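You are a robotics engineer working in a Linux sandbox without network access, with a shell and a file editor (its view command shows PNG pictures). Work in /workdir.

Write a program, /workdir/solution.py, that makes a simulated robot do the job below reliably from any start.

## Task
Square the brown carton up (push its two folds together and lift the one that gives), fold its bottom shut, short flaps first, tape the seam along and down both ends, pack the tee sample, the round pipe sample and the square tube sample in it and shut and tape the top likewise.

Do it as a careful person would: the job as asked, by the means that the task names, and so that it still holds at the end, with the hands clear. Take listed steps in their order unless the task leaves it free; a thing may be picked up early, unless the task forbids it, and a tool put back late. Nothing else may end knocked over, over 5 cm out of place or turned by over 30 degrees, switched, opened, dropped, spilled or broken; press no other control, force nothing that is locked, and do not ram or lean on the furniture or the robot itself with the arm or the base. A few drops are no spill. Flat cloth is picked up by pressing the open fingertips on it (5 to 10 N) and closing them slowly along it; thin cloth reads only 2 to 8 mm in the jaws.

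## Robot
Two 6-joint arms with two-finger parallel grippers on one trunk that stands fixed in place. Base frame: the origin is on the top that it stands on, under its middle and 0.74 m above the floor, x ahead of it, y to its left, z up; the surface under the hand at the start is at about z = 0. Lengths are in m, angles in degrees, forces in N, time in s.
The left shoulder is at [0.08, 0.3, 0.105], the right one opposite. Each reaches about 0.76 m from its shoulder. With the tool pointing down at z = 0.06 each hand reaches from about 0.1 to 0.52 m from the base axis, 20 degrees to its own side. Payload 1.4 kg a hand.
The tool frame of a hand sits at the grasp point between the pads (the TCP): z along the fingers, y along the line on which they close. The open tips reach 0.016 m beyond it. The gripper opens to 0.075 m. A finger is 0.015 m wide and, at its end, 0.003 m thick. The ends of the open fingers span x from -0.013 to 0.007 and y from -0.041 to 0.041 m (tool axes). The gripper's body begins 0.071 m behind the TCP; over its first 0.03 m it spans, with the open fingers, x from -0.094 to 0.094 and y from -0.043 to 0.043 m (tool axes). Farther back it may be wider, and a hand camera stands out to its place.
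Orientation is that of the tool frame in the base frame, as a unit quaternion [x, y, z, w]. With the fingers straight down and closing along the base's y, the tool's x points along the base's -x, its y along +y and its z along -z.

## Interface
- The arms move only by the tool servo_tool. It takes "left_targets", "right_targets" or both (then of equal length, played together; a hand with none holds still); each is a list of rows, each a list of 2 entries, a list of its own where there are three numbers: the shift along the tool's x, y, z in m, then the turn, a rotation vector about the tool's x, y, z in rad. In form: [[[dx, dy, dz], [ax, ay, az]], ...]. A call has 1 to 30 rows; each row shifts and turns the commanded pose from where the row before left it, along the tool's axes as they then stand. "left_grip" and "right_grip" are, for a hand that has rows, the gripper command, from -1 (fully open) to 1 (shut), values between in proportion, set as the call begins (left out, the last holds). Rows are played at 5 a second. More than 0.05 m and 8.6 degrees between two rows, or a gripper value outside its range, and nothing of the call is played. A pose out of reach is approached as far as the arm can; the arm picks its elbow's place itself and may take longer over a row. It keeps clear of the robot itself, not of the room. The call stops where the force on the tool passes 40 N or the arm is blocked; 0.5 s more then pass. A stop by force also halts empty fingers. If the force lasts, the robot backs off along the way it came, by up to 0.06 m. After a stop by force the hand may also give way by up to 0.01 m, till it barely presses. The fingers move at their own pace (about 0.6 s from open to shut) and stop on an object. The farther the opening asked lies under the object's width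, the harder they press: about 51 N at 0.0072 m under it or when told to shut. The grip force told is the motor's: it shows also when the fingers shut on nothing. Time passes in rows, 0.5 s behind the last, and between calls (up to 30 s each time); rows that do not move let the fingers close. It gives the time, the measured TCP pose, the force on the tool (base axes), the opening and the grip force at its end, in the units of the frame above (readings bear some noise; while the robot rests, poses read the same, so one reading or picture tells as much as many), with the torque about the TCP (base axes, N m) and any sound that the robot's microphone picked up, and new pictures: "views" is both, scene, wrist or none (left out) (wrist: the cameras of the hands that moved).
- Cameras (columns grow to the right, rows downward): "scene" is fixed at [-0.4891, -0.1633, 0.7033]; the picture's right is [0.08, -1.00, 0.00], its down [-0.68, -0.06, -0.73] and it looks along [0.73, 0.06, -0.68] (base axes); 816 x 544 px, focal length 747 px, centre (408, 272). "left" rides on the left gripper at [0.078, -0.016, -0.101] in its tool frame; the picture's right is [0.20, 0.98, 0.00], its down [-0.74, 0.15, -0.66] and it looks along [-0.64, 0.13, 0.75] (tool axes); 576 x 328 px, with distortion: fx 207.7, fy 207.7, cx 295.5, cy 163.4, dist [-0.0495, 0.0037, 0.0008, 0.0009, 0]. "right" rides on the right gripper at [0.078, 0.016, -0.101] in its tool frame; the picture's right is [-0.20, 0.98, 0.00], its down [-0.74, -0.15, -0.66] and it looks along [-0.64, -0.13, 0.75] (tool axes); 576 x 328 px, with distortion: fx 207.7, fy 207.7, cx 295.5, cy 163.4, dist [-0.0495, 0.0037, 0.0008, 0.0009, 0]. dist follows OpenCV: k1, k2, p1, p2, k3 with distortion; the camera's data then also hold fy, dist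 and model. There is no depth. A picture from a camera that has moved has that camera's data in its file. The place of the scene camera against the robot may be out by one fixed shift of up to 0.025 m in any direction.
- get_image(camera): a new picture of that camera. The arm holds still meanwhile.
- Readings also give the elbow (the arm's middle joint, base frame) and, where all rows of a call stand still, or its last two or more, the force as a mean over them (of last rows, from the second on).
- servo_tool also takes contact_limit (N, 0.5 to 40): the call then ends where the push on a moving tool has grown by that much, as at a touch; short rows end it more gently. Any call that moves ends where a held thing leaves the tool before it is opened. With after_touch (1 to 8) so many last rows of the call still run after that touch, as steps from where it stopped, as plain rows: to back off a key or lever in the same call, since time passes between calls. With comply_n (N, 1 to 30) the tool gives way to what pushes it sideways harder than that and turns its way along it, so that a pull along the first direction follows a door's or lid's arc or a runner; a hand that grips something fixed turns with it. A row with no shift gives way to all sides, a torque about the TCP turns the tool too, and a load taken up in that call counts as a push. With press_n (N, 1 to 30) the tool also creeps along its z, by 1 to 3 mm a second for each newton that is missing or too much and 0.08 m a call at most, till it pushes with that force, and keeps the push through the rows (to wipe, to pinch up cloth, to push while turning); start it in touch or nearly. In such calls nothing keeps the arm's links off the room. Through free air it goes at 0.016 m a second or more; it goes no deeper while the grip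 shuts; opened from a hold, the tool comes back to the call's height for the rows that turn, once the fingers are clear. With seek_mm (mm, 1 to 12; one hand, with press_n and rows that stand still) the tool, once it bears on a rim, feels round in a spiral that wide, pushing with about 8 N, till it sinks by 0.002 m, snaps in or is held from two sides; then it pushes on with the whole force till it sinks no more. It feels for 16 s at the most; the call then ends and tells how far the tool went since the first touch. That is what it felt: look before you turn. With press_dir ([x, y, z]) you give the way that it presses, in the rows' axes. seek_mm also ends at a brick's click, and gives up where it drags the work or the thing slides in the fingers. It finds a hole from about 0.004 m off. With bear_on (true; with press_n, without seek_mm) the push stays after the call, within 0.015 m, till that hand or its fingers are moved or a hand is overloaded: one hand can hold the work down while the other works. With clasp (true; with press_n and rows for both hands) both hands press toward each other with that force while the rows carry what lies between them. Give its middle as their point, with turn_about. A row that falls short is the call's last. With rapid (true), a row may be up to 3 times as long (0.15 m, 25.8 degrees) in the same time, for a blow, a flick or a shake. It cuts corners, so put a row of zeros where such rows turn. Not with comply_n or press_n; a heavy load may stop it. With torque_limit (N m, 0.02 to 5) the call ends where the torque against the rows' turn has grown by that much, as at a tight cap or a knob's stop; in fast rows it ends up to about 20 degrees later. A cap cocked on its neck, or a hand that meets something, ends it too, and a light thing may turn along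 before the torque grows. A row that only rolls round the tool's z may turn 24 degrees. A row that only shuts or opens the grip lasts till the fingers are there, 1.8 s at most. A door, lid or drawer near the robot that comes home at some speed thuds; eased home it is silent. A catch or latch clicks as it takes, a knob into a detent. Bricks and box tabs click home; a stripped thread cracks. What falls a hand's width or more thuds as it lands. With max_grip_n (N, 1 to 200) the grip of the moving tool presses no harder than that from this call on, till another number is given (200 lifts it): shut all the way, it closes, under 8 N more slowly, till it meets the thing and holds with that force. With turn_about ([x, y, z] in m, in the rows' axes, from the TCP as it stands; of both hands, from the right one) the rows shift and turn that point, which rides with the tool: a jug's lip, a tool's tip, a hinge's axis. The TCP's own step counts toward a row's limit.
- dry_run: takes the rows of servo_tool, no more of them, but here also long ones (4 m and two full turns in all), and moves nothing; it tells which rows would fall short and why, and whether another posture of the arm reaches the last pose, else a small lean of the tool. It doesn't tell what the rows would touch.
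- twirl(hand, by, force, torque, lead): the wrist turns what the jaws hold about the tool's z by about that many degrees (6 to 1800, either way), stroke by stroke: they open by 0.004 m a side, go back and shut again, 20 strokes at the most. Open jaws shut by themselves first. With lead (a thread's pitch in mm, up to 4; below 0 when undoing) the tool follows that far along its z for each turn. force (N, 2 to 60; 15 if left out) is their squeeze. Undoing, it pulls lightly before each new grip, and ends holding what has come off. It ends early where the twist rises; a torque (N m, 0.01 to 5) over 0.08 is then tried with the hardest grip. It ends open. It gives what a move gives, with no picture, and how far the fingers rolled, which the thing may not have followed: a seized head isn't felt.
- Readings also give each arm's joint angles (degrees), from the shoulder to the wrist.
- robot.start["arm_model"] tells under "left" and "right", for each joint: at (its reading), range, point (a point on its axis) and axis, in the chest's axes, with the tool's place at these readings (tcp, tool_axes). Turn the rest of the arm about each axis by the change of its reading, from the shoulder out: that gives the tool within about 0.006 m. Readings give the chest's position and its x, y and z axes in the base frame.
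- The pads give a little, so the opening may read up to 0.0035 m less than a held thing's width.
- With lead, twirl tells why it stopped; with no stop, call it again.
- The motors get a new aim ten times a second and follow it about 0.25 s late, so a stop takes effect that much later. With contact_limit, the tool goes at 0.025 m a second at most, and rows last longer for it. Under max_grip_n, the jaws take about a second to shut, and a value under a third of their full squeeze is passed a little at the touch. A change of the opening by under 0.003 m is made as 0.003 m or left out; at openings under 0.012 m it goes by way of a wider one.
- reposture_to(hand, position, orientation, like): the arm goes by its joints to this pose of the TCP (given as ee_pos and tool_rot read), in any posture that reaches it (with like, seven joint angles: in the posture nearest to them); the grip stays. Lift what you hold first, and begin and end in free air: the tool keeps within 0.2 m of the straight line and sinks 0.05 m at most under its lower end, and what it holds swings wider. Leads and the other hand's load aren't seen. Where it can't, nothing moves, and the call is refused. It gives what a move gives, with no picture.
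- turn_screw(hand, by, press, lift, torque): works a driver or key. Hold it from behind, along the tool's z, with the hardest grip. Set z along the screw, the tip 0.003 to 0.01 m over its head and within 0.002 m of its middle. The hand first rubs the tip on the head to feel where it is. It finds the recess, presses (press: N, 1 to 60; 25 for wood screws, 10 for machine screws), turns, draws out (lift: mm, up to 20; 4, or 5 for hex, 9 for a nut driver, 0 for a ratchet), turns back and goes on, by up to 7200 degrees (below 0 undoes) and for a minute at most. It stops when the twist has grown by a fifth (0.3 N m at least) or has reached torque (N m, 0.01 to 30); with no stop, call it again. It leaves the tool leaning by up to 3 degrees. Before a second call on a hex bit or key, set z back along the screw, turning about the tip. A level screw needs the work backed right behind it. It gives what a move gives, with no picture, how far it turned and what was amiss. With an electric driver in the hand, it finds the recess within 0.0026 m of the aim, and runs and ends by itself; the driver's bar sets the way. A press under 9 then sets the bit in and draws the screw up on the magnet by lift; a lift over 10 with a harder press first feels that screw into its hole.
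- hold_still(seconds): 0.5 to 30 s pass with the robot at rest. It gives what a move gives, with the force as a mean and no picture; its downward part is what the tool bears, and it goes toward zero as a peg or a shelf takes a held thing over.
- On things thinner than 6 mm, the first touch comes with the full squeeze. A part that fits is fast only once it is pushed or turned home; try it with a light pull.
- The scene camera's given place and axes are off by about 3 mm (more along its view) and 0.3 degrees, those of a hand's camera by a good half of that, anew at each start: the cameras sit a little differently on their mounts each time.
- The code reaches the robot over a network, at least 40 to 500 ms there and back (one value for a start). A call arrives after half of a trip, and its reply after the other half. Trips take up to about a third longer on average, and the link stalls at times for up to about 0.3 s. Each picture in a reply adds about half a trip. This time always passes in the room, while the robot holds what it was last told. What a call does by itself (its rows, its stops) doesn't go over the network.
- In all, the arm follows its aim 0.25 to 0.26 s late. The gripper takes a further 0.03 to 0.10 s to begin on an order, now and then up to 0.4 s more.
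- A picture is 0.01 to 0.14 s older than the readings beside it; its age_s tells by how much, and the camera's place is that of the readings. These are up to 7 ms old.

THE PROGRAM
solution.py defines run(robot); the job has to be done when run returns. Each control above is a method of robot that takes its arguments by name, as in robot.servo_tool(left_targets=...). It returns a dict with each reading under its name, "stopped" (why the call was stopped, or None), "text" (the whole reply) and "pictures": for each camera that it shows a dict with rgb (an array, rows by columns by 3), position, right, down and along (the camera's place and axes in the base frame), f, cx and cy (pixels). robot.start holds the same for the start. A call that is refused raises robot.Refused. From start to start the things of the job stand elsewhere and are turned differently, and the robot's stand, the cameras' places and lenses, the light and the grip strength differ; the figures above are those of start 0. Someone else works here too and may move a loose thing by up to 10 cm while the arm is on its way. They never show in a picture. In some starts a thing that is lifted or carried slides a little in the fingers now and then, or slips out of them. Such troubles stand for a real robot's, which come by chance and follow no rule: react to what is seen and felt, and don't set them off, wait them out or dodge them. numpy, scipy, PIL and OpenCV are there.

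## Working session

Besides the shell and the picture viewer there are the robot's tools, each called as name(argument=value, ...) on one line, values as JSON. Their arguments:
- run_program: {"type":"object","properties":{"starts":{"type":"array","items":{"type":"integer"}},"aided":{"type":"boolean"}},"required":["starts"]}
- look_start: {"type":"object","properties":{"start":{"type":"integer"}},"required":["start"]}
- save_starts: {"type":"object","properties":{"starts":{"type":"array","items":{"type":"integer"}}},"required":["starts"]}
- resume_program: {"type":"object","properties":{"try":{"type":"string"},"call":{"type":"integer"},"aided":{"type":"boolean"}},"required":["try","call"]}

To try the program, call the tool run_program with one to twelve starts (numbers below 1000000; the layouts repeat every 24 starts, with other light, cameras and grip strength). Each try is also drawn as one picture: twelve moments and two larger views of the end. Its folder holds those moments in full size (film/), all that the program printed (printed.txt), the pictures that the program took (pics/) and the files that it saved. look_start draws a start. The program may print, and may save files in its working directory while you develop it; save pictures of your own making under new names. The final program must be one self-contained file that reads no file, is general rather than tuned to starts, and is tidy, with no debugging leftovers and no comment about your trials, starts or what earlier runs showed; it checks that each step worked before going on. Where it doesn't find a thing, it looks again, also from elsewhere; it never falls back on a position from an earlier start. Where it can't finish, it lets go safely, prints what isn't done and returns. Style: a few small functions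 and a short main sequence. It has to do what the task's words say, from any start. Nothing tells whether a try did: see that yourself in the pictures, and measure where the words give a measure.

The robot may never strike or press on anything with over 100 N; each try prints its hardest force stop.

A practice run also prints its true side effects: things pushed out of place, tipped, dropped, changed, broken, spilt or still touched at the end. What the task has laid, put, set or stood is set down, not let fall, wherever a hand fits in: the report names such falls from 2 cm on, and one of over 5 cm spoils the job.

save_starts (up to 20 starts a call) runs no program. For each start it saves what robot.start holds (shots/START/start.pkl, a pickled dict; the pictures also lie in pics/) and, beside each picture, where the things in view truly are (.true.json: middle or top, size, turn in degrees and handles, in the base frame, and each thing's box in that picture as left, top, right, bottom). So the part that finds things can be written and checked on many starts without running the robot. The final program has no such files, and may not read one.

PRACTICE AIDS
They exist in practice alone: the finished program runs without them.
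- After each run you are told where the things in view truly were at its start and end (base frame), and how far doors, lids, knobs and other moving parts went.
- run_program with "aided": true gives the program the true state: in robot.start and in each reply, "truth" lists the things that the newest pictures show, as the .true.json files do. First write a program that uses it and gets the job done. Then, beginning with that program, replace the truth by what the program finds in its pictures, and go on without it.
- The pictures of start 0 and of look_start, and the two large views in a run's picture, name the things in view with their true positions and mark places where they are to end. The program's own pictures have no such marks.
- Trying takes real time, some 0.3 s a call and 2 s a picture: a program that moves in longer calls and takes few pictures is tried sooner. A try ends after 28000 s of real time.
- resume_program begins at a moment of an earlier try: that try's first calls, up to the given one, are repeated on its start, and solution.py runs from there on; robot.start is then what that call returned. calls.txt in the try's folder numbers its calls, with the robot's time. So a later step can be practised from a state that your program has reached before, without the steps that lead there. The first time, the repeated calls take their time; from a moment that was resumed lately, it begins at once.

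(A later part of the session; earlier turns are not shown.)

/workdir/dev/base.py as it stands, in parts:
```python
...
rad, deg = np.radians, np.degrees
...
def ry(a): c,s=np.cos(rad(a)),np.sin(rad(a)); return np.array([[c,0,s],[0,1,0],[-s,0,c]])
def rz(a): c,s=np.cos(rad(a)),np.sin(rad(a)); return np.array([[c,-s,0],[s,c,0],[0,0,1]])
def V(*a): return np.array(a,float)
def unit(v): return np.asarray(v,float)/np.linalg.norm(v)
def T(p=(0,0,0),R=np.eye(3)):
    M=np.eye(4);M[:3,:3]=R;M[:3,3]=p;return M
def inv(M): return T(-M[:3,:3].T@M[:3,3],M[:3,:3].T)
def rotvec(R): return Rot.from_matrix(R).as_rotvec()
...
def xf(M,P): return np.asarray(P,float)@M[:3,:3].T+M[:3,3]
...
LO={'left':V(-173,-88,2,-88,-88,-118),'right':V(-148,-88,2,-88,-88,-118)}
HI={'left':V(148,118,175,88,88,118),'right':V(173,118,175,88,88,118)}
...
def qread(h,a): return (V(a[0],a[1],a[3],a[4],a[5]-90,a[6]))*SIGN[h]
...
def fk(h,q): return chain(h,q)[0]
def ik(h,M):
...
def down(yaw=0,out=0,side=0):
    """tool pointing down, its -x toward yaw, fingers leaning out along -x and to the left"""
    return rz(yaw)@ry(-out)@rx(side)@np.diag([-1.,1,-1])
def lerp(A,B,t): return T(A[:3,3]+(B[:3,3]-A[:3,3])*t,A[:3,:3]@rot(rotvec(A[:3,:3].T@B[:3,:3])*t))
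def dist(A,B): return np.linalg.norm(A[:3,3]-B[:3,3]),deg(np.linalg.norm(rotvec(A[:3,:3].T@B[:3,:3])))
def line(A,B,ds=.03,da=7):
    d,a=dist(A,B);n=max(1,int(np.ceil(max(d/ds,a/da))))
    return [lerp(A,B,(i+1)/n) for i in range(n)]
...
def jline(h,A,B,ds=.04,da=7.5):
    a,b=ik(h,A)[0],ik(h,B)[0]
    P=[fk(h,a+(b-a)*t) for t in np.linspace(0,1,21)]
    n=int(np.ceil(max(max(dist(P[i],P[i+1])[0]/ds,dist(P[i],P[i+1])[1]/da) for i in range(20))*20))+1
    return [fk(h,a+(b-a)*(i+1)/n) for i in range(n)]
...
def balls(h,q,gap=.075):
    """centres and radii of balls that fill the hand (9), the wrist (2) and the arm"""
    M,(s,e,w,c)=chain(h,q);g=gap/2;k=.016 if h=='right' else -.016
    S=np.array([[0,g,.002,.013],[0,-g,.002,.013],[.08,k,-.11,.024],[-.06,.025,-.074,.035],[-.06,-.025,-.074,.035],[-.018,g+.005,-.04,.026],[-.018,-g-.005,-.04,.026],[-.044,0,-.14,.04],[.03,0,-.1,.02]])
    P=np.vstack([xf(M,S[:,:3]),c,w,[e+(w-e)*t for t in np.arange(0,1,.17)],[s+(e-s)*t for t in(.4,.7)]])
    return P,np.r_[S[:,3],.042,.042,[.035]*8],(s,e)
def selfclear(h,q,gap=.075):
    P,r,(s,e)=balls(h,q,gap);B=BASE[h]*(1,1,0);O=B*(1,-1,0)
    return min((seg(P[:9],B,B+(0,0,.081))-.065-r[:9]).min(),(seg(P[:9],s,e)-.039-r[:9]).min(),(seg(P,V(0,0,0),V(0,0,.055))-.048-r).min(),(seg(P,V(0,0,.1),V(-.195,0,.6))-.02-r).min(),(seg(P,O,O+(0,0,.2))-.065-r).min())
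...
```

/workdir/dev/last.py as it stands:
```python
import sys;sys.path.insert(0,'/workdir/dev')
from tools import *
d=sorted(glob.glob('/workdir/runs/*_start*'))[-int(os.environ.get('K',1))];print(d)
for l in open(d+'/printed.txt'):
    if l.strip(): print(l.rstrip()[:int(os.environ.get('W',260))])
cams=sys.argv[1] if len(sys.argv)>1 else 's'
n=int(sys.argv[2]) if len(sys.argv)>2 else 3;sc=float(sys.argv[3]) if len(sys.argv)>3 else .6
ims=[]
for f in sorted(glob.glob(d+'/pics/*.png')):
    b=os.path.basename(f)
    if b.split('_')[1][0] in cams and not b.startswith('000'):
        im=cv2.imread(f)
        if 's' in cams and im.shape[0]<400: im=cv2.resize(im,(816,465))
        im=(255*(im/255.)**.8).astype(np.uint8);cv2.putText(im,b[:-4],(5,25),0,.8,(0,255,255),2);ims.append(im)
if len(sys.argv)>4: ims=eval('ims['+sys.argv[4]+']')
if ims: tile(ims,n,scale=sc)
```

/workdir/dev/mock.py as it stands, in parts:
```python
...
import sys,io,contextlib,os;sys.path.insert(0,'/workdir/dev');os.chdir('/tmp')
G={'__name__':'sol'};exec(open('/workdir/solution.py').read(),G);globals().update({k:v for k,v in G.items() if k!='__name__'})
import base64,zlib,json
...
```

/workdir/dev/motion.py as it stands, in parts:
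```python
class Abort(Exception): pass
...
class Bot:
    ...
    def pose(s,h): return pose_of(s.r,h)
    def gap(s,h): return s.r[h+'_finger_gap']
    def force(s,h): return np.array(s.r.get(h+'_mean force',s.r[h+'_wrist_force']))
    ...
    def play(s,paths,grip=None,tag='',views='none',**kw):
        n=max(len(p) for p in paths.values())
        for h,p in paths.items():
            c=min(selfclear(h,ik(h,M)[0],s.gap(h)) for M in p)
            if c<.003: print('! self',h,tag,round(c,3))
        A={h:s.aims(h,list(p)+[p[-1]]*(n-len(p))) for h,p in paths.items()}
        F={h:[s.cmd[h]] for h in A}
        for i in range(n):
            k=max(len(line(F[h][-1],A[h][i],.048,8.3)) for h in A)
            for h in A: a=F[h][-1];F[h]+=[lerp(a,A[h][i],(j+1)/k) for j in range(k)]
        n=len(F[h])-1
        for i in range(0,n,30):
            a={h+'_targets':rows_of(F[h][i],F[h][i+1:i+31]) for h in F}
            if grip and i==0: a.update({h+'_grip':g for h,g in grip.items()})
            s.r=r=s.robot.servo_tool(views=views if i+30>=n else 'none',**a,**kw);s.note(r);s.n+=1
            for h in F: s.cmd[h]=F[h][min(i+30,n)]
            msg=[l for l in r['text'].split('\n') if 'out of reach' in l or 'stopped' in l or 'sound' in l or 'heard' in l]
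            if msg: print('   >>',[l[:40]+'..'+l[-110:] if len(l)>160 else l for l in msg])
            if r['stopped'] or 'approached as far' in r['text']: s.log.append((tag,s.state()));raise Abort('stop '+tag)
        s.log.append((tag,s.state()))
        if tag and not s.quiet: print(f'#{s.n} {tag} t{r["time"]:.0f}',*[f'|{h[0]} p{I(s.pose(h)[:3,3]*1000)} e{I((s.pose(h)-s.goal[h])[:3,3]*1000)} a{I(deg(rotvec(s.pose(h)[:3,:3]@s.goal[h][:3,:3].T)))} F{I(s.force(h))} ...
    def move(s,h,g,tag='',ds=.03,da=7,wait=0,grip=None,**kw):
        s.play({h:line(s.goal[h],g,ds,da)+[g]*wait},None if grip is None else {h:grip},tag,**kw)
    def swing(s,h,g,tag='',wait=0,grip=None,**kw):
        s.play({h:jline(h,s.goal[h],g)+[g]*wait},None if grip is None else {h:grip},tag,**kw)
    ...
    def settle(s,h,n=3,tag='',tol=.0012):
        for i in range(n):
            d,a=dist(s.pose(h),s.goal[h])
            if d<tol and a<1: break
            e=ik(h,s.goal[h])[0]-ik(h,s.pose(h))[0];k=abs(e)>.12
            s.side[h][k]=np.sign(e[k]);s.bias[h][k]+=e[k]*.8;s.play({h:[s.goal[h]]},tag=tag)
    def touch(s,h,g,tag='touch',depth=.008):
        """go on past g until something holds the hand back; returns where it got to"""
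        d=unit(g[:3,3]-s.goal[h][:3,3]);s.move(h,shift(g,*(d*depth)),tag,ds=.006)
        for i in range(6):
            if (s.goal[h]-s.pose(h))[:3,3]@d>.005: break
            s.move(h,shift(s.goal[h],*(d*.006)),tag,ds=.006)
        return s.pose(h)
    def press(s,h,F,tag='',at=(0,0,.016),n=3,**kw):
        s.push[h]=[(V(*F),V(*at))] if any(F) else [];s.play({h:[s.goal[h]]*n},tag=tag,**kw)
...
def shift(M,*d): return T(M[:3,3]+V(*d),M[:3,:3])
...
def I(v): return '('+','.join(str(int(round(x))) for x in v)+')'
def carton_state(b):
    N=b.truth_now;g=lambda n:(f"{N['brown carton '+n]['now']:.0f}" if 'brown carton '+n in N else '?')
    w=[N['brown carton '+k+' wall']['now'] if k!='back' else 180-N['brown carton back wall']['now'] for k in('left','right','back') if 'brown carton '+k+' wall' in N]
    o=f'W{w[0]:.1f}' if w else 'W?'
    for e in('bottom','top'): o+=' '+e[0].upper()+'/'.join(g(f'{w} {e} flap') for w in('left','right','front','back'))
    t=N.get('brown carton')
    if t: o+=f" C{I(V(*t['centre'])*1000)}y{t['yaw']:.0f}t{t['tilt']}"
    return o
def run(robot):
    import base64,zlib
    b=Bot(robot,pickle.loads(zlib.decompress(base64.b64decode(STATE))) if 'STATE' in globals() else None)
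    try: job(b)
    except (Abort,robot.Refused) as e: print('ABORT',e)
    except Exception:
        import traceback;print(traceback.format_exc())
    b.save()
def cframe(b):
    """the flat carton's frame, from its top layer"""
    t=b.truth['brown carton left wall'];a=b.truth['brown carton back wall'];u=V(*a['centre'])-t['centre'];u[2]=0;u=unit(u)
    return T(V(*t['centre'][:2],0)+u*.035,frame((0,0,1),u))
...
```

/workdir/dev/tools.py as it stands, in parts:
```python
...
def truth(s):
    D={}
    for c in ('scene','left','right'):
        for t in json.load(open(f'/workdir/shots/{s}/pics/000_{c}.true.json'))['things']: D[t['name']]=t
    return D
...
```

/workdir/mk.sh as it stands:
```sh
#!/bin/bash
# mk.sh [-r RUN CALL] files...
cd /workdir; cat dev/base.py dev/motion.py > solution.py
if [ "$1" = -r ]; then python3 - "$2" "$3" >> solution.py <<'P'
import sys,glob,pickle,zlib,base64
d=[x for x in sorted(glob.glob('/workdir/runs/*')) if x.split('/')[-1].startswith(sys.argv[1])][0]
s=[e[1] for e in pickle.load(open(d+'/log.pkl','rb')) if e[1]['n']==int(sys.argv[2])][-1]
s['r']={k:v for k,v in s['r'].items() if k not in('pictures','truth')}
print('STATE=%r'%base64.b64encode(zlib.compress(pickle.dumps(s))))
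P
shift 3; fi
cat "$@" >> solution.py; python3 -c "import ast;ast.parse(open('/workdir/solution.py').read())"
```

resume_program(try="015_start15", call=4, aided=true)

```text
start 15: the program ran to its end; ended at 20 s after 7 calls; force stops 0; side effects: none; picture: runs/017_start15/film.png
truly, at the start (base frame, m): tee sample middle [0.76, -0.236, 0.018], turned 112.0 degrees; brown carton inside top [0.137, -0.212, 0.079], turned -45.0 degrees; round pipe sample middle [0.609, -0.534, 0.019], turned 117.0 degrees; square tube sample middle [0.749, -0.355, 0.015], turned -9.0 degrees; brown carton back top flap middle [0.338, -0.224, 0.011], turned to 0.0 degrees (shut 90.0, open 0.0); brown carton back wall middle [0.275, -0.287, 0.011], turned to 178.0 degrees (shut 90.0, open 0.0); red tape gun middle [0.471, -0.48, 0.029], turned 50.0 degrees; brown carton back bottom flap middle [0.212, -0.35, 0.011], turned to 0.0 degrees (shut 90.0, open 0.0); leaflet middle [0.512, -0.06, 0.133], turned -39.0 degrees; brown carton front top flap middle [0.232, -0.118, 0.002], turned to 0.0 degrees (shut 90.0, open 0.0); brown carton left top flap middle [0.205, -0.096, 0.008], turned to 0.0 degrees (shut 90.0, open 0.0); brown carton left wall middle [0.144, -0.156, 0.008], turned to 2.0 degrees (shut 90.0, open 0.0); brown carton front bottom flap middle [0.106, -0.243, 0.002], turned to 0.0 degrees (shut 90.0, open 0.0); brown carton left bottom flap middle [0.084, -0.216, 0.008], turned to 0.0 degrees (shut 90.0, open 0.0)
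truly, at the end (base frame, m): tee sample middle [0.76, -0.236, 0.018], turned 112.0 degrees; brown carton inside top [0.138, -0.12, 0.079], turned -49.0 degrees; round pipe sample middle [0.609, -0.534, 0.019], turned 117.0 degrees; square tube sample middle [0.749, -0.355, 0.015], turned -9.0 degrees; brown carton back wall middle [0.27, -0.202, 0.011], turned to 178.0 degrees (shut 90.0, open 0.0); brown carton left wall middle [0.148, -0.064, 0.008], turned to 2.0 degrees (shut 90.0, open 0.0); brown carton front bottom flap middle [0.105, -0.149, 0.002], turned to 0.1 degrees (shut 90.0, open 0.0); brown carton back bottom flap middle [0.204, -0.261, 0.011], turned to 0.0 degrees (shut 90.0, open 0.0); brown carton left bottom flap middle [0.084, -0.12, 0.008], turned to 0.0 degrees (shut 90.0, open 0.0); brown carton front top flap middle [0.238, -0.031, 0.002], turned to 0.1 degrees (shut 90.0, open 0.0); brown carton back top flap middle [0.337, -0.144, 0.011], turned to 0.0 degrees (shut 90.0, open 0.0); brown carton left top flap middle [0.211, -0.008, 0.008], turned to 0.0 degrees (shut 90.0, open 0.0); leaflet middle [0.512, -0.06, 0.133], turned -39.0 degrees; red tape gun middle [0.471, -0.48, 0.029], turned 50.0 degrees
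truly, parts that move: brown carton back top flap turns from 90 (shut) to 0 (open) degrees: 0 at the start, 0 to 0 on the way, 0 at the end; brown carton back wall turns from 90 (shut) to 0 (open) degrees: 178 at the start, 178 to 178 on the way, 178 at the end; brown carton back bottom flap turns from 90 (shut) to 0 (open) degrees: 0 at the start, 0 to 0 on the way, 0 at the end; brown carton front top flap turns from 90 (shut) to 0 (open) degrees: 0 at the start, 0 to 0.1 on the way, 0.1 at the end; brown carton left top flap turns from 90 (shut) to 0 (open) degrees: 0 at the start, 0 to 0 on the way, 0 at the end; brown carton left wall turns from 90 (shut) to 0 (open) degrees: 2 at the start, 2 to 2 on the way, 2 at the end; brown carton front bottom flap turns from 90 (shut) to 0 (open) degrees: 0 at the start, 0 to 0.1 on the way, 0.1 at the end; brown carton left bottom flap turns from 90 (shut) to 0 (open) degrees: 0 at the start, 0 to 0 on the way, 0 at the end
```

```bash
cd /workdir; python3 dev/last.py sr 3 .6
```

```text
/workdir/runs/017_start15
#5 over t9 |r p(243,-214,64) e(-2,-2,-2) a(-1,0,-1) F(5,2,2) g75 W2.0 B0/?/0/0 T0/?/0/0
#6 touch t12 |r p(244,-214,30) e(0,-2,6) a(0,-1,0) F(1,-1,9) g75 W2.0 B0/?/0/0 T0/?/0/0
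#8 drag t15 |r p(215,-155,32) e(1,-10,2) a(-2,0,2) F(-2,-8,5) g75 W2.0 B0/?/0/0 T0/?/0/0
#9 drag t17 |r p(204,-151,33) e(-3,-17,4) a(-4,1,1) F(1,-6,7) g75 W2.0 B0/?/0/0 T0/?/0/0
#10 drag t18 |r p(194,-148,34) e(-9,-21,4) a(-5,2,2) F(3,-1,11) g74 W2.0 B0/?/0/0 T0/?/0/0
#11 up t20 |r p(199,-147,90) e(4,1,-4) a(0,0,0) F(0,0,-4) g75 W2.0 B0/?/0/0 T0/?/0/0
(array([ -82.4727,  -21.3349,  164.3141,   -3.8631,  -10.5964, -101.9919]), np.float64(10.685872999428)) -0.008105843546922072 (array([ -5.017 ,  37.766 ,  86.3076,  78.6486, -20.1333, -50.5813]), np.float64(9.35137269968665))
ABORT out of reach right -1.2 [ -0.  31.  81.  89. -17. -41.]
END call 11
```

View /workdir/viz/a.png

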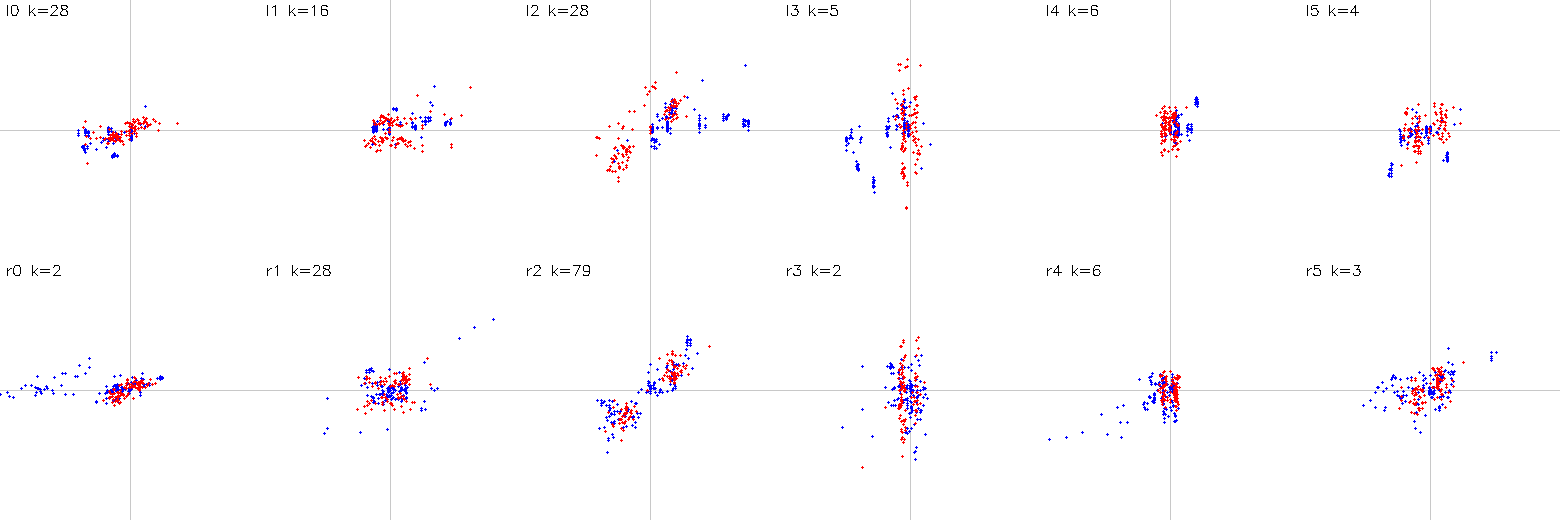

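```bash
cd /workdir; sed -i "s/^if ims: tile(ims,n,scale=sc)/tile(ims or [np.zeros((8,8,3),np.uint8)],n,scale=sc)/" dev/last.py; cat > dev/p8.py <<'E'
TIP=T((-.002,0,-.016))
def drag(b,G):
    K={L:T((-.06,.03,.01),ry(-20)@down(90))@TIP,R:T((.10,0,.013),ry(8)@down(90))@TIP}
    C=cframe(b)
    b.play({h:jline(h,b.goal[h],shift(C@K[h],0,0,.14 if h==L else .05)) for h in K},{L:1,R:1})
    for h in K:
        b.move(h,shift(C@K[h],0,0,.025));b.goal[h]=b.touch(h,C@K[h],depth=.004);b.press(h,(0,0,-4))
    for i in range(2):
        D=G@inv(cframe(b));C=cframe(b);n=int(max(dist(C,G)[0]/.012,dist(C,G)[1]/3))+1
        b.play({h:[lerp(C,G,(k+1)/n)@inv(C)@b.goal[h] for k in range(n)] for h in K},tag='drag')
        if 'MOCK' in globals(): break
    b.push={L:[],R:[]};b.play({h:line(b.pose(h),shift(b.pose(h),0,0,.05)) for h in K},tag='up')
def job(b):
    G=T((.178,-.078,0),rz(-62))
    drag(b,G)
    C=G if 'MOCK' in globals() else cframe(b);u=C[:3,0]
    gl=lambda x,z:C@T((x,0,z),rz(-18)@ry(-42)@down(90))@TIP
    gr=lambda x,z:C@T((x,0,z),rz(0)@ry(28)@down(90))@TIP
    b.swing(R,gr(.28,.06),grip=1)
    b.move(L,gl(-.125,.05));b.move(L,gl(-.125,.03));b.settle(L);M=b.touch(L,gl(-.125,.004));b.goal[L]=M;b.press(L,(0,0,-12),'anchor')
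    z0=b.touch(R,gr(.28,.003))[2,3]-gr(0,0)[2,3];print('z0',z0)
    b.move(R,gr(.28,z0+.012));b.move(R,gr(.275,z0+.006));b.settle(R,tag='h')
    M=b.touch(R,gr(.255,z0+.006));b.move(R,shift(M,0,0,.002),'in',views='both')
    for f in(5,10,15,20,25):
        b.press(R,-u*f,f'F{f}',n=4,views='wrist' if f in(15,25) else 'none')
        if b.truth['brown carton back wall']['now']<176: break
    for i in range(3): b.move(R,shift(b.goal[R],0,0,.01),'lift',ds=.004,views='both' if i==2 else 'none')
E
sed -i "s/G={'__name__':'sol'}/G={'__name__':'sol','MOCK':1}/" dev/mock.py; ./mk.sh -r 017 11 dev/p8.py; python3 dev/mock.py 15
```

```text
z0 -0.00010558969599188707
END call 57
```

resume_program(try="017_start15", call=11, aided=true)

```text
start 15: the program ran to its end; ended at 47 s after 18 calls; force stops 1, the hardest at 40 N; side effects: none; picture: runs/018_start15/film.png
truly, at the start (base frame, m): tee sample middle [0.76, -0.236, 0.018], turned 112.0 degrees; brown carton inside top [0.137, -0.212, 0.079], turned -45.0 degrees; round pipe sample middle [0.609, -0.534, 0.019], turned 117.0 degrees; square tube sample middle [0.749, -0.355, 0.015], turned -9.0 degrees; brown carton back top flap middle [0.338, -0.224, 0.011], turned to 0.0 degrees (shut 90.0, open 0.0); brown carton back wall middle [0.275, -0.287, 0.011], turned to 178.0 degrees (shut 90.0, open 0.0); red tape gun middle [0.471, -0.48, 0.029], turned 50.0 degrees; brown carton back bottom flap middle [0.212, -0.35, 0.011], turned to 0.0 degrees (shut 90.0, open 0.0); leaflet middle [0.512, -0.06, 0.133], turned -39.0 degrees; brown carton front top flap middle [0.232, -0.118, 0.002], turned to 0.0 degrees (shut 90.0, open 0.0); brown carton left top flap middle [0.205, -0.096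, 0.008], turned to 0.0 degrees (shut 90.0, open 0.0); brown carton left wall middle [0.144, -0.156, 0.008], turned to 2.0 degrees (shut 90.0, open 0.0); brown carton front bottom flap middle [0.106, -0.243, 0.002], turned to 0.0 degrees (shut 90.0, open 0.0); brown carton left bottom flap middle [0.084, -0.216, 0.008], turned to 0.0 degrees (shut 90.0, open 0.0)
truly, at the end (base frame, m): tee sample middle [0.76, -0.236, 0.018], turned 112.0 degrees; brown carton inside top [0.133, -0.13, 0.079], turned -52.0 degrees; round pipe sample middle [0.609, -0.534, 0.019], turned 117.0 degrees; square tube sample middle [0.749, -0.355, 0.015], turned -9.0 degrees; brown carton left wall middle [0.147, -0.074, 0.008], turned to 2.0 degrees (shut 90.0, open 0.0); brown carton left top flap middle [0.215, -0.023, 0.008], turned to 0.3 degrees (shut 90.0, open 0.0); brown carton right wall middle [0.282, -0.249, 0.004], turned to 2.0 degrees (shut 90.0, open 0.0); brown carton left bottom flap middle [0.08, -0.126, 0.008], turned to 0.0 degrees (shut 90.0, open 0.0); brown carton right bottom flap middle [0.214, -0.301, 0.004], turned to -0.0 degrees (shut 90.0, open 0.0); brown carton right top flap middle [0.349, -0.197, 0.004], turned to -0.1 degrees (shut 90.0, open 0.0); brown carton back wall middle [0.26, -0.221, 0.011], turned to 178.0 degrees (shut 90.0, open 0.0); brown carton front top flap middle [0.239, -0.048, 0.002], turned to 0.0 degrees (shut 90.0, open 0.0); brown carton front bottom flap middle [0.098, -0.156, 0.002], turned to 0.1 degrees (shut 90.0, open 0.0); brown carton back bottom flap middle [0.19, -0.275, 0.011], turned to 0.0 degrees (shut 90.0, open 0.0); brown carton back top flap middle [0.331, -0.167, 0.011], turned to 0.5 degrees (shut 90.0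, open 0.0); red tape gun middle [0.471, -0.48, 0.029], turned 50.0 degrees
truly, parts that move: brown carton back top flap turns from 90 (shut) to 0 (open) degrees: 0 at the start, 0 to 0.5 on the way, 0.5 at the end; brown carton back wall turns from 90 (shut) to 0 (open) degrees: 178 at the start, 178 to 178 on the way, 178 at the end; brown carton back bottom flap turns from 90 (shut) to 0 (open) degrees: 0 at the start, 0 to 0 on the way, 0 at the end; brown carton front top flap turns from 90 (shut) to 0 (open) degrees: 0 at the start, 0 to 0.1 on the way, 0 at the end; brown carton left top flap turns from 90 (shut) to 0 (open) degrees: 0 at the start, 0 to 0.5 on the way, 0.3 at the end; brown carton left wall turns from 90 (shut) to 0 (open) degrees: 2 at the start, 2 to 2 on the way, 2 at the end; brown carton front bottom flap turns from 90 (shut) to 0 (open) degrees: 0 at the start, 0 to 0.1 on the way, 0.1 at the end; brown carton left bottom flap turns from 90 (shut) to 0 (open) degrees: 0 at the start, 0 to 0 on the way, 0 at the end
```

```bash
cd /workdir; python3 dev/last.py sr 3 .6
```

```text
/workdir/runs/018_start15
#14 touch t26 |l p(151,-24,30) e(-1,-4,9) a(-1,-1,0) F(-1,1,8) g0 W2.0 B0/?/0/0 T0/?/-0/0
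#17 touch t30 |r p(239,-167,29) e(-1,-1,4) a(0,0,0) F(1,1,6) g0 W2.0 B0/?/0/0 T0/?/-0/0
#18 touch t31 |r p(239,-167,28) e(-1,-1,10) a(0,0,0) F(0,2,12) g0 W2.0 B0/?/0/0 T0/?/-0/0
#20 drag t35 |l p(238,61,20) e(-4,12,-10) a(3,1,1) F(-7,3,-2) g0 |r p(277,-120,29) e(-9,-7,1) a(-1,2,0) F(-8,-6,1) g0 W2.0 B0/?/0/0 T0/?/0/0
#21 drag t36 |l p(271,72,19) e(-4,10,-11) a(3,1,1) F(-6,1,-1) g0 |r p(284,-114,29) e(-12,-10,0) a(-2,2,1) F(-9,-6,3) g0 W2.0 B0/?/0/0 T0/?/0/0
#22 up t37 |l p(274,71,66) e(3,-1,-3) a(0,0,0) F(-1,0,-3) g0 |r p(286,-114,76) e(2,1,-3) a(0,-1,0) F(0,0,-3) g0 W2.0 B0/?/0/0 T0/?/0/0
! self left  -0.002
! self left  -0.004
! self left  -0.004
! self left  -0.004
! self left  -0.004
! self left touch -0.012
   >> ["left hand out of reach, approached as far as the arm can: row 6 (row 6: the arm would meet the robot's body; short by 0.006 m and 0.0 degrees)", 'stopped in row 6 (left hand): the force on the tool passed its limit at 40 N (the readings are from after 
ABORT stop touch
END call 29
```

View /workdir/viz/a.png

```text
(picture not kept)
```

```bash
cd /workdir/dev; cat > t.py <<'E'
from tools import *
for e in pickle.load(open('/workdir/runs/018_start15/log.pkl','rb')):
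    s=e[1];t=s['truth'];print(s['n'],e[0],t['brown carton left wall']['centre'],t['brown carton back wall']['centre'],s['r']['left_ee_pos'],s['r']['right_ee_pos'][2],s['r']['left_wrist_force'])
print(s['r']['text'][:900])
E
python3 t.py
```

```text
12  [0.1, -0.135, 0.008] [0.232, -0.266, 0.011] [0.149, -0.0184, 0.1616] 0.0789 [3.3, -5.3, 3.9]
13  [0.1, -0.135, 0.008] [0.232, -0.266, 0.011] [0.146, -0.0127, 0.0475] 0.079 [1.3, 0.4, 3.3]
14 touch [0.101, -0.14, 0.008] [0.232, -0.271, 0.011] [0.1506, -0.0243, 0.0304] 0.0792 [-0.6, 1.0, 8.4]
15  [0.101, -0.14, 0.008] [0.232, -0.271, 0.011] [0.1495, -0.0243, 0.03] 0.0793 [1.0, -1.5, 8.0]
16  [0.101, -0.14, 0.008] [0.232, -0.271, 0.011] [0.1495, -0.0243, 0.03] 0.0557 [1.0, -2.0, 8.3]
17 touch [0.101, -0.14, 0.008] [0.232, -0.271, 0.011] [0.1495, -0.0243, 0.03] 0.029 [1.6, -1.1, 8.6]
18 touch [0.101, -0.14, 0.008] [0.232, -0.271, 0.011] [0.1495, -0.0243, 0.03] 0.0285 [1.1, -0.9, 8.3]
19  [0.101, -0.14, 0.008] [0.232, -0.271, 0.011] [0.1495, -0.0243, 0.03] 0.0287 [0.3, -1.5, 9.1]
20 drag [0.145, -0.074, 0.008] [0.253, -0.224, 0.011] [0.2384, 0.0608, 0.0201] 0.0291 [-6.7, 3.2, -2.1]
21 drag [0.148, -0.074, 0.008] [0.26, -0.221, 0.011] [0.2711, 0.0721, 0.0191] 0.0289 [-6.5, 0.9, -1.2]
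22 up [0.147, -0.074, 0.008] [0.26, -0.221, 0.011] [0.2738, 0.0712, 0.0663] 0.0764 [-1.4, 0.1, -3.2]
23  [0.147, -0.074, 0.008] [0.26, -0.221, 0.011] [0.2704, 0.0737, 0.0664] 0.0743 [0.4, -0.5, -3.4]
24  [0.147, -0.074, 0.008] [0.26, -0.221, 0.011] [0.084, 0.0131, 0.059] 0.0752 [2.1, -3.6, 1.4]
25  [0.147, -0.074, 0.008] [0.26, -0.221, 0.011] [0.0877, 0.0136, 0.0374] 0.0752 [1.4, 0.4, 3.1]
26  [0.147, -0.074, 0.008] [0.26, -0.221, 0.011] [0.0921, 0.0071, 0.0438] 0.0752 [-3.0, -1.1, 1.8]
27  [0.147, -0.074, 0.008] [0.26, -0.221, 0.011] [0.0903, 0.0065, 0.0439] 0.0752 [1.3, 4.0, -0.9]
28  [0.147, -0.074, 0.008] [0.26, -0.221, 0.011] [0.0898, 0.0067, 0.0422] 0.0752 [0.7, 5.2, -0.7]
29 touch [0.147, -0.074, 0.008] [0.26, -0.221, 0.011] [0.09, 0.0037, 0.0245] 0.0754 [-0.3, -0.5, -1.0]
time: 46.7
left_ee_pos: [0.09, 0.0037, 0.0245]
left_tool_rot: [-0.16, 0.917, -0.362, 0.056]
left_wrist_force: [-0.3, -0.5, -1.0]
left_moment: [-0.1, -0.04, 0.0]
left_finger_gap: 0.0
left_gripper_force: 0.0
left_joint angles: [78.6, -20.8, 0.0, 161.6, -3.6, 95.0, 96.4]
left_elbow: [0.045, 0.3722, 0.3521]
left hand out of reach, approached as far as the arm can: row 6 (row 6: the arm would meet the robot's body; short by 0.006 m and 0.0 degrees)
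right_ee_pos: [0.3466, -0.3318, 0.0754]
right_tool_rot: [-0.31, 0.921, 0.225, -0.069]
right_wrist_force: [0.0, 0.4, -0.3]
right_moment: [0.0, 0.04, 0.02]
right_finger_gap: 0.0
right_gripper_force: 42.3
right_joint angles: [-10.4, 29.2, 0.0, 84.2, 86.9, 71.5, -50.9]
right_elbow: [0.2061, -0.3269, 0.3352]
left joints allow a turn about the tool's z of: [110.0, 0.0]
chest position: [-0.0002, -0.0002, 0.1048]
chest axes: [[1.0, 0.0, 0.0], [0.0, 1.0, 0.
```

```bash
cd /workdir
python3 - <<'E'
s=open('/workdir/dev/p8.py').read()
s=s.replace("""    C=cframe(b)
    b.play({h:jline(h,b.goal[h],shift(C@K[h],0,0,.14 if h==L else .05)) for h in K},{L:1,R:1})
""","""    C=cframe(b)
    b.play({h:jline(h,b.goal[h],shift(C@K[h],0,0,.05)) for h in K},{L:1,R:1});C=cframe(b)
""")
open('/workdir/dev/p8.py','w').write(s)
E
./mk.sh -r 018 22 dev/p8.py; python3 dev/mock.py 15
```

```text
z0 -0.0001055896959918836
END call 68
```

resume_program(try="018_start15", call=22, aided=true)

```text
start 15: the program ran to its end; ended at 61 s after 18 calls; force stops 1, the hardest at 40 N; side effects: none; picture: runs/019_start15/film.png
truly, at the start (base frame, m): tee sample middle [0.76, -0.236, 0.018], turned 112.0 degrees; brown carton inside top [0.137, -0.212, 0.079], turned -45.0 degrees; round pipe sample middle [0.609, -0.534, 0.019], turned 117.0 degrees; square tube sample middle [0.749, -0.355, 0.015], turned -9.0 degrees; brown carton back top flap middle [0.338, -0.224, 0.011], turned to 0.0 degrees (shut 90.0, open 0.0); brown carton back wall middle [0.275, -0.287, 0.011], turned to 178.0 degrees (shut 90.0, open 0.0); red tape gun middle [0.471, -0.48, 0.029], turned 50.0 degrees; brown carton back bottom flap middle [0.212, -0.35, 0.011], turned to 0.0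 degrees (shut 90.0, open 0.0); leaflet middle [0.512, -0.06, 0.133], turned -39.0 degrees; brown carton front top flap middle [0.232, -0.118, 0.002], turned to 0.0 degrees (shut 90.0, open 0.0); brown carton left top flap middle [0.205, -0.096, 0.008], turned to 0.0 degrees (shut 90.0, open 0.0); brown carton left wall middle [0.144, -0.156, 0.008], turned to 2.0 degrees (shut 90.0, open 0.0); brown carton front bottom flap middle [0.106, -0.243, 0.002], turned to 0.0 degrees (shut 90.0, open 0.0); brown carton left bottom flap middle [0.084, -0.216, 0.008], turned to 0.0 degrees (shut 90.0, open 0.0)
truly, at the end (base frame, m): tee sample middle [0.76, -0.236, 0.018], turned 112.0 degrees; brown carton inside top [0.136, -0.102, 0.079], turned -61.0 degrees; round pipe sample middle [0.609, -0.534, 0.019], turned 117.0 degrees; square tube sample middle [0.749, -0.355, 0.015], turned -9.0 degrees; brown carton left wall middle [0.158, -0.049, 0.008], turned to 2.0 degrees (shut 90.0, open 0.0); brown carton right wall middle [0.265, -0.242, 0.004], turned to 2.0 degrees (shut 90.0, open 0.0); brown carton left top flap middle [0.232, -0.008, 0.008], turned to 0.4 degrees (shut 90.0, open 0.0); brown carton left bottom flap middle [0.084, -0.091, 0.008], turned to 0.0 degrees (shut 90.0, open 0.0); brown carton right bottom flap middle [0.191, -0.283, 0.004], turned to -0.0 degrees (shut 90.0, open 0.0); brown carton back wall middle [0.248, -0.211, 0.011], turned to 178.0 degrees (shut 90.0, open 0.0); brown carton front top flap middle [0.253, -0.037, 0.002], turned to 0.0 degrees (shut 90.0, open 0.0); brown carton front bottom flap middle [0.098, -0.123, 0.002], turned to 0.1 degrees (shut 90.0, open 0.0); brown carton back bottom flap middle [0.171, -0.254,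 0.011], turned to 0.0 degrees (shut 90.0, open 0.0); brown carton back top flap middle [0.326, -0.168, 0.011], turned to 0.4 degrees (shut 90.0, open 0.0); red tape gun middle [0.471, -0.48, 0.029], turned 50.0 degrees; leaflet middle [0.52, -0.085, 0.133], turned -36.0 degrees
truly, parts that move: brown carton back top flap turns from 90 (shut) to 0 (open) degrees: 0 at the start, 0 to 0.5 on the way, 0.4 at the end; brown carton back wall turns from 90 (shut) to 0 (open) degrees: 178 at the start, 178 to 178 on the way, 178 at the end; brown carton back bottom flap turns from 90 (shut) to 0 (open) degrees: 0 at the start, 0 to 0 on the way, 0 at the end; brown carton front top flap turns from 90 (shut) to 0 (open) degrees: 0 at the start, 0 to 0.1 on the way, 0 at the end; brown carton left top flap turns from 90 (shut) to 0 (open) degrees: 0 at the start, 0 to 0.5 on the way, 0.4 at the end; brown carton left wall turns from 90 (shut) to 0 (open) degrees: 2 at the start, 2 to 2 on the way, 2 at the end; brown carton front bottom flap turns from 90 (shut) to 0 (open) degrees: 0 at the start, 0 to 0.1 on the way, 0.1 at the end; brown carton left bottom flap turns from 90 (shut) to 0 (open) degrees: 0 at the start, 0 to 0 on the way, 0 at the end
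```

```bash
cd /workdir; python3 dev/last.py sr 3 .6
```

```text
/workdir/runs/019_start15
#25 touch t42 |l p(154,-37,31) e(0,-6,10) a(-2,-1,0) F(0,2,10) g0 W2.0 B0/?/0/0 T0/?/0/0
#28 touch t45 |r p(232,-184,29) e(0,-1,4) a(0,0,0) F(1,3,7) g0 W2.0 B0/?/0/0 T0/?/0/0
#29 touch t46 |r p(232,-183,28) e(-1,-1,10) a(0,0,0) F(1,1,13) g0 W2.0 B0/?/0/0 T0/?/0/0
#31 drag t49 |l p(173,-9,30) e(-1,-5,-1) a(-1,0,0) F(0,-7,3) g0 |r p(225,-170,29) e(-1,-9,1) a(-2,0,1) F(2,-4,8) g0 W2.0 B0/?/0/0 T0/?/0/0
#32 drag t50 |l p(182,6,29) e(-2,-4,-2) a(-1,0,0) F(2,-9,3) g0 |r p(224,-162,29) e(-2,-11,1) a(-2,0,1) F(-4,-8,5) g0 W2.0 B0/?/0/0 T0/?/0/0
#33 up t52 |l p(183,3,80) e(1,-4,1) a(-1,0,0) F(1,2,-3) g0 |r p(229,-161,76) e(5,1,-4) a(0,-1,0) F(0,0,-4) g0 W2.0 B0/?/0/0 T0/?/0/0
   >> ['stopped in row 6 (left hand): the force on the tool passed its limit at 40 N (the readings are from after the stop); the commanded pose is now the measured one']
ABORT stop touch
END call 40
```

```bash
cd /workdir/dev; cat > t.py <<'E'
from tools import *
for e in pickle.load(open('/workdir/runs/019_start15/log.pkl','rb'))[-8:]:
    s=e[1];r=s['r'];print(s['n'],e[0],r['left_ee_pos'],s['goal']['left'][:3,3],s['cmd']['left'][:3,3],r['left_wrist_force'],qread('left',r['left_joint angles']),s['bias']['left'].round(1),s['truth']['leaflet']['centre'])
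E
python3 t.py; ls ../runs/019_start15/film
```

```text
33 up [0.1827, 0.0027, 0.0799] [0.1816 0.0064 0.0792] [0.1783 0.0033 0.0862] [0.8, 2.1, -2.9] [-57.4  -7.1 126.2  38.2   4.6 -83. ] [0. 0. 0. 0. 0. 0.] [0.52, -0.085, 0.133]
34  [0.1791, 0.0077, 0.0781] [0.1816 0.0064 0.0792] [0.1783 0.0033 0.0862] [2.2, 1.9, -3.3] [-57.5  -7.1 126.2  39.9   4.6 -83.1] [0. 0. 0. 0. 0. 0.] [0.52, -0.085, 0.133]
35  [0.1138, 0.0456, 0.0571] [0.1142 0.0406 0.0619] [0.1097 0.041  0.0604] [3.1, -1.2, 1.8] [-61.6 -33.5 156.8  17.5  10.9 -77.1] [0. 0. 0. 0. 0. 0.] [0.52, -0.085, 0.133]
36  [0.1109, 0.0468, 0.038] [0.1142 0.0406 0.0419] [0.1091 0.0422 0.037 ] [2.4, 0.9, 3.7] [-61.9 -31.3 160.7  11.2  11.2 -76.9] [0. 0. 0. 0. 0. 0.] [0.52, -0.085, 0.133]
37  [0.1161, 0.0387, 0.0416] [0.1142 0.0406 0.0419] [0.1201 0.0292 0.0527] [-3.2, 4.8, -2.4] [-61.7 -30.  160.7   8.   11.2 -77.4] [ 0.1  0.6 -0.2 -1.6  0.2 -0.2] [0.52, -0.085, 0.133]
38  [0.1156, 0.0389, 0.0418] [0.1142 0.0406 0.0419] [0.1162 0.0359 0.0509] [-2.6, -2.4, -5.2] [-61.6 -30.1 160.6   8.1  11.6 -77. ] [ 0.1  0.4 -0.5 -0.5  0.4  0.1] [0.52, -0.085, 0.133]
39  [0.1135, 0.0406, 0.0418] [0.1142 0.0406 0.0419] [0.1154 0.0373 0.0495] [1.9, 1.1, -6.8] [-61.9 -30.4 160.3   9.5  11.4 -76.9] [-0.   0.1 -0.8  0.5  0.2  0.1] [0.52, -0.085, 0.133]
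40 touch [0.1148, 0.0353, 0.0214] [0.1142 0.0406 0.0079] [0.1133 0.0412 0.005 ] [3.1, -2.1, -3.0] [-62.  -24.9 164.3  -1.4  11.7 -77. ] [-0.   0.1 -0.8  0.5  0.2  0.1] [0.52, -0.085, 0.133]
00_18s.png
01_24s.png
02_24s.png
03_30s.png
04_36s.png
05_41s.png
06_41s.png
07_48s.png
08_54s.png
09_59s.png
10_59s.png
11_61s.png
```

View /workdir/runs/019_start15/film.png

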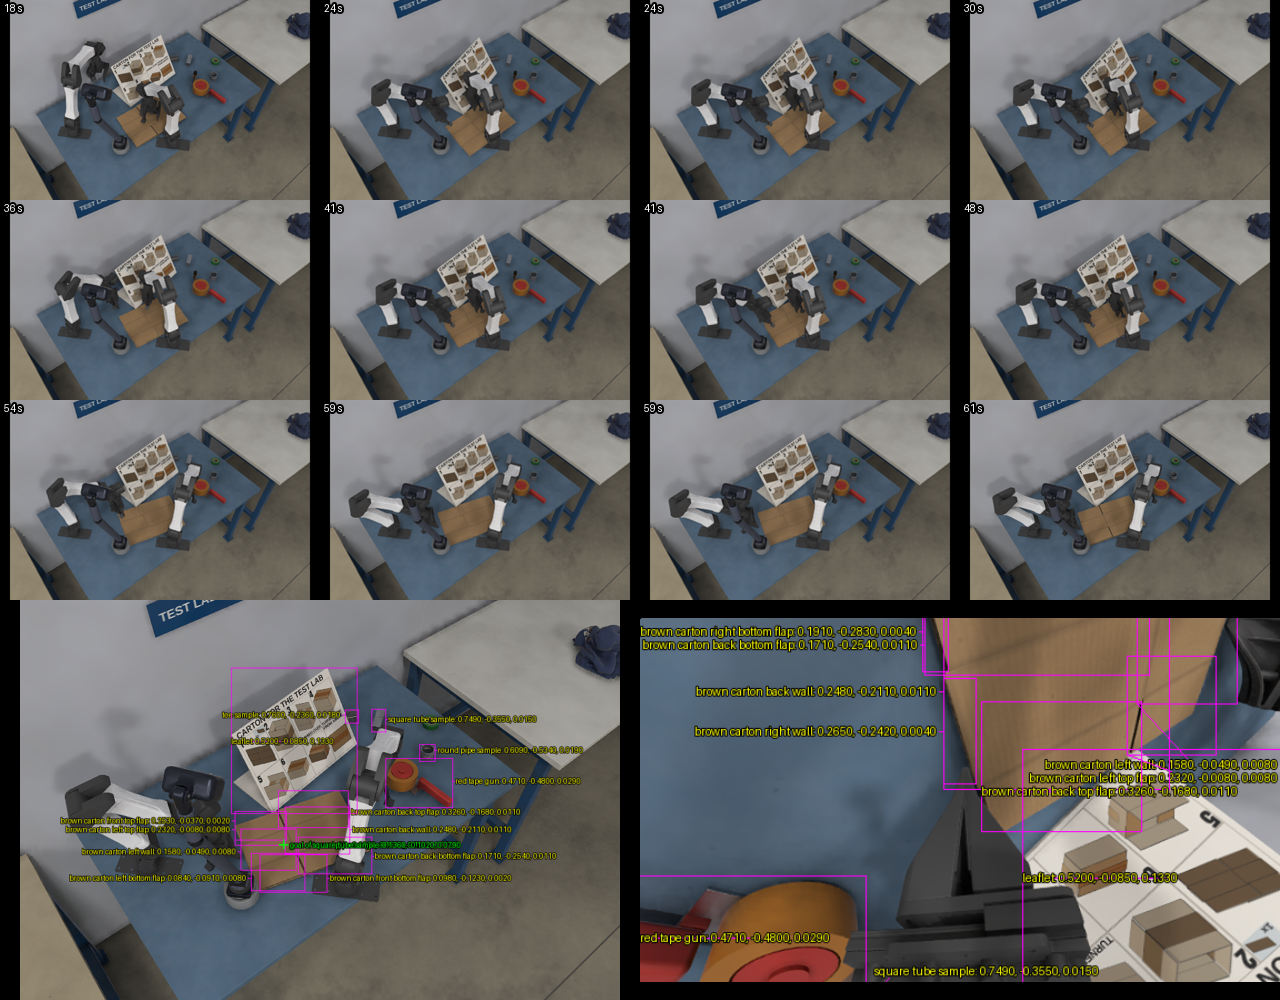

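```bash
cd /workdir
cat >> dev/base.py <<'E'
def box(M,lo,hi):
    """convex obstacle: outward normals and offsets"""
    N=np.vstack([np.eye(3),-np.eye(3)])@M[:3,:3].T;return N,np.r_[hi,-np.asarray(lo)]+N@M[:3,3]
def tent(M):
    N=np.array([[1,0,0],[-1,0,0],[0,0,1],[0,-.94,.342],[0,.94,.342]])@M[:3,:3].T;return N,V(.21,.21,.265,.093,.093)+N@M[:3,3]
def outside(P,r,obs): return min([((P@N.T-d).max(1)-r).min() for N,d in obs],default=1)
E
python3 - <<'E'
s=open('/workdir/dev/motion.py').read()
a=s.index("    def touch(");e=s.index("    def press(")
s=s[:a]+'''    def touch(s,h,g,tag='touch',early=.009,far=.02):
        """creep to g and on until something holds the hand back; returns where it got to"""
        d=unit(g[:3,3]-s.goal[h][:3,3]);s.move(h,shift(g,*(-d*early)),ds=.008);lag=lambda:(s.goal[h]-s.pose(h))[:3,3]@d;l0=min(lag(),.002)
        for i in range(int((early+far)/.004)):
            if lag()-l0>.004: break
            s.move(h,shift(s.goal[h],*(d*.004)),ds=.002)
        s.say(tag,[h]);return s.pose(h)
    def room(s,h,q,skip=()):
        o=R if h==L else L;P,r,_=balls(h,q,s.gap(h));Q,t,_=balls(o,ik(o,s.goal[o])[0],s.gap(o))
        if s.mem.get('load'+h) is not None: X=s.mem['load'+h];P=np.vstack([P,xf(fk(h,q),X[:,:3])]);r=np.r_[r,X[:,3]]
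        return min(selfclear(h,q,s.gap(h))+.01,outside(P,r,[v for k,v in s.world.items() if k not in skip]),(P[:,2]-r).min()+.005,(np.linalg.norm(P[:,None]-Q,axis=-1)-r[:,None]-t).min())
    def travel(s,h,g,tag='',grip=None,**kw):
        a=ik(h,s.goal[h])[0];z,m=ik(h,g);rng=np.random.default_rng(0)
        if m<0: raise Abort(f'out of reach {h} {tag} {m:.1f} {z.round(0)}')
        ra,rz_=s.room(h,a),s.room(h,z);pa,pz=s.goal[h][:3,3],g[:3,3]
        def ok(u,v,need):
            n=int(abs(u-v).max()/4)+2
            for t in rng.permutation(n):
                q=u+(v-u)*t/(n-1);M=fk(h,q);p=M[:3,3]
                if abs(ik(h,M)[0]-q).max()>1 or s.room(h,q)<min(need,ra-.002+.2*np.linalg.norm(p-pa),rz_-.002+.2*np.linalg.norm(p-pz)): return False
            return True
        way=[z] if ok(a,z,.03) else None
        for i in range(600):
            if way: break
            need=.03-.02*i/600;w=.3+i/150;k=1+i%2
            via=[np.clip(a+(z-a)*t+rng.normal(size=6)*V(8,15,15,20,15,15)*w+V(0,-10,-5,0,0,0)*w,LO[h]+4,HI[h]-4) for t in((rng.uniform(),) if k==1 else(.1,.9))]
            if all(s.room(h,q)>need for q in via) and all(ok(u,v,need) for u,v in zip([a]+via,via+[z])): way=via+[z]
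        if not way: raise Abort(f'no way {h} {tag} {ra:.3f} {rz_:.3f}')
        if rz_<.005: print('! tight',h,tag,round(rz_,3))
        P=[]
        for q in way: P+=jline(h,P[-1] if P else s.goal[h],fk(h,q))
        s.play({h:P},None if grip is None else {h:grip},tag,**kw)
'''+s[e:]
a=s.index("        if tag and not s.quiet: print(");e=s.index("    def move(")
s=s[:a]+'''        s.say(tag,paths)
    def say(s,tag,hs):
        if tag and not s.quiet: print(f'#{s.n} {tag} t{s.r["time"]:.0f}',*[f'|{h[0]} p{I(s.pose(h)[:3,3]*1000)} e{I((s.pose(h)-s.goal[h])[:3,3]*1000)} a{I(deg(rotvec(s.pose(h)[:3,:3]@s.goal[h][:3,:3].T)))} F{I(s.force(h))} g{s.gap(h)*1000:.0f}' for h in hs],carton_state(s))
'''+s[e:]
s=s.replace("    try: job(b)","    try: see_world(b);job(b)")
s+='''TIP=T((-.002,0,-.016))
def thing(b,n): t=b.truth[n];return T((*t['centre'][:2],0),rz(t['yaw']))
def see_world(b):
    if 'leaflet' in b.truth: b.world['leaflet']=tent(thing(b,'leaflet'))
    if 'red tape gun' in b.truth and b.mem.get('loadright') is None: b.world['gun']=box(thing(b,'red tape gun'),(-.154,-.063,0),(.154,.063,.058))
'''
open('/workdir/dev/motion.py','w').write(s)
E
cat > dev/p8.py <<'E'
def job(b):
    C=cframe(b);u=C[:3,0]
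    gl=lambda x,z:C@T((x,0,z),rz(-18)@ry(-42)@down(90))@TIP
    gr=lambda x,z:C@T((x,0,z),rz(0)@ry(28)@down(90))@TIP
    b.bias[L]*=0;b.move(L,gl(-.125,.03));b.goal[L]=b.touch(L,gl(-.125,.009));b.press(L,(0,0,-10),'anchor')
    z0=b.touch(R,gr(.28,.003))[2,3]-gr(0,0)[2,3];print('z0',z0)
    b.move(R,gr(.28,z0+.012));b.move(R,gr(.275,z0+.006));b.settle(R,tag='h')
    M=b.touch(R,gr(.25,z0+.006),far=.04);b.move(R,shift(M,0,0,.002),'in',views='both')
    for f in(5,10,15,20,25):
        b.press(R,-u*f,f'F{f}',n=4,views='wrist' if f in(15,25) else 'none')
        if b.truth['brown carton back wall']['now']<176: break
    for i in range(3): b.move(R,shift(b.goal[R],0,0,.01),'lift',ds=.004,views='both' if i==2 else 'none')
E
./mk.sh -r 019 39 dev/p8.py; python3 dev/mock.py 15
```

```text
z0 -0.0001052778876727365
END call 77
```

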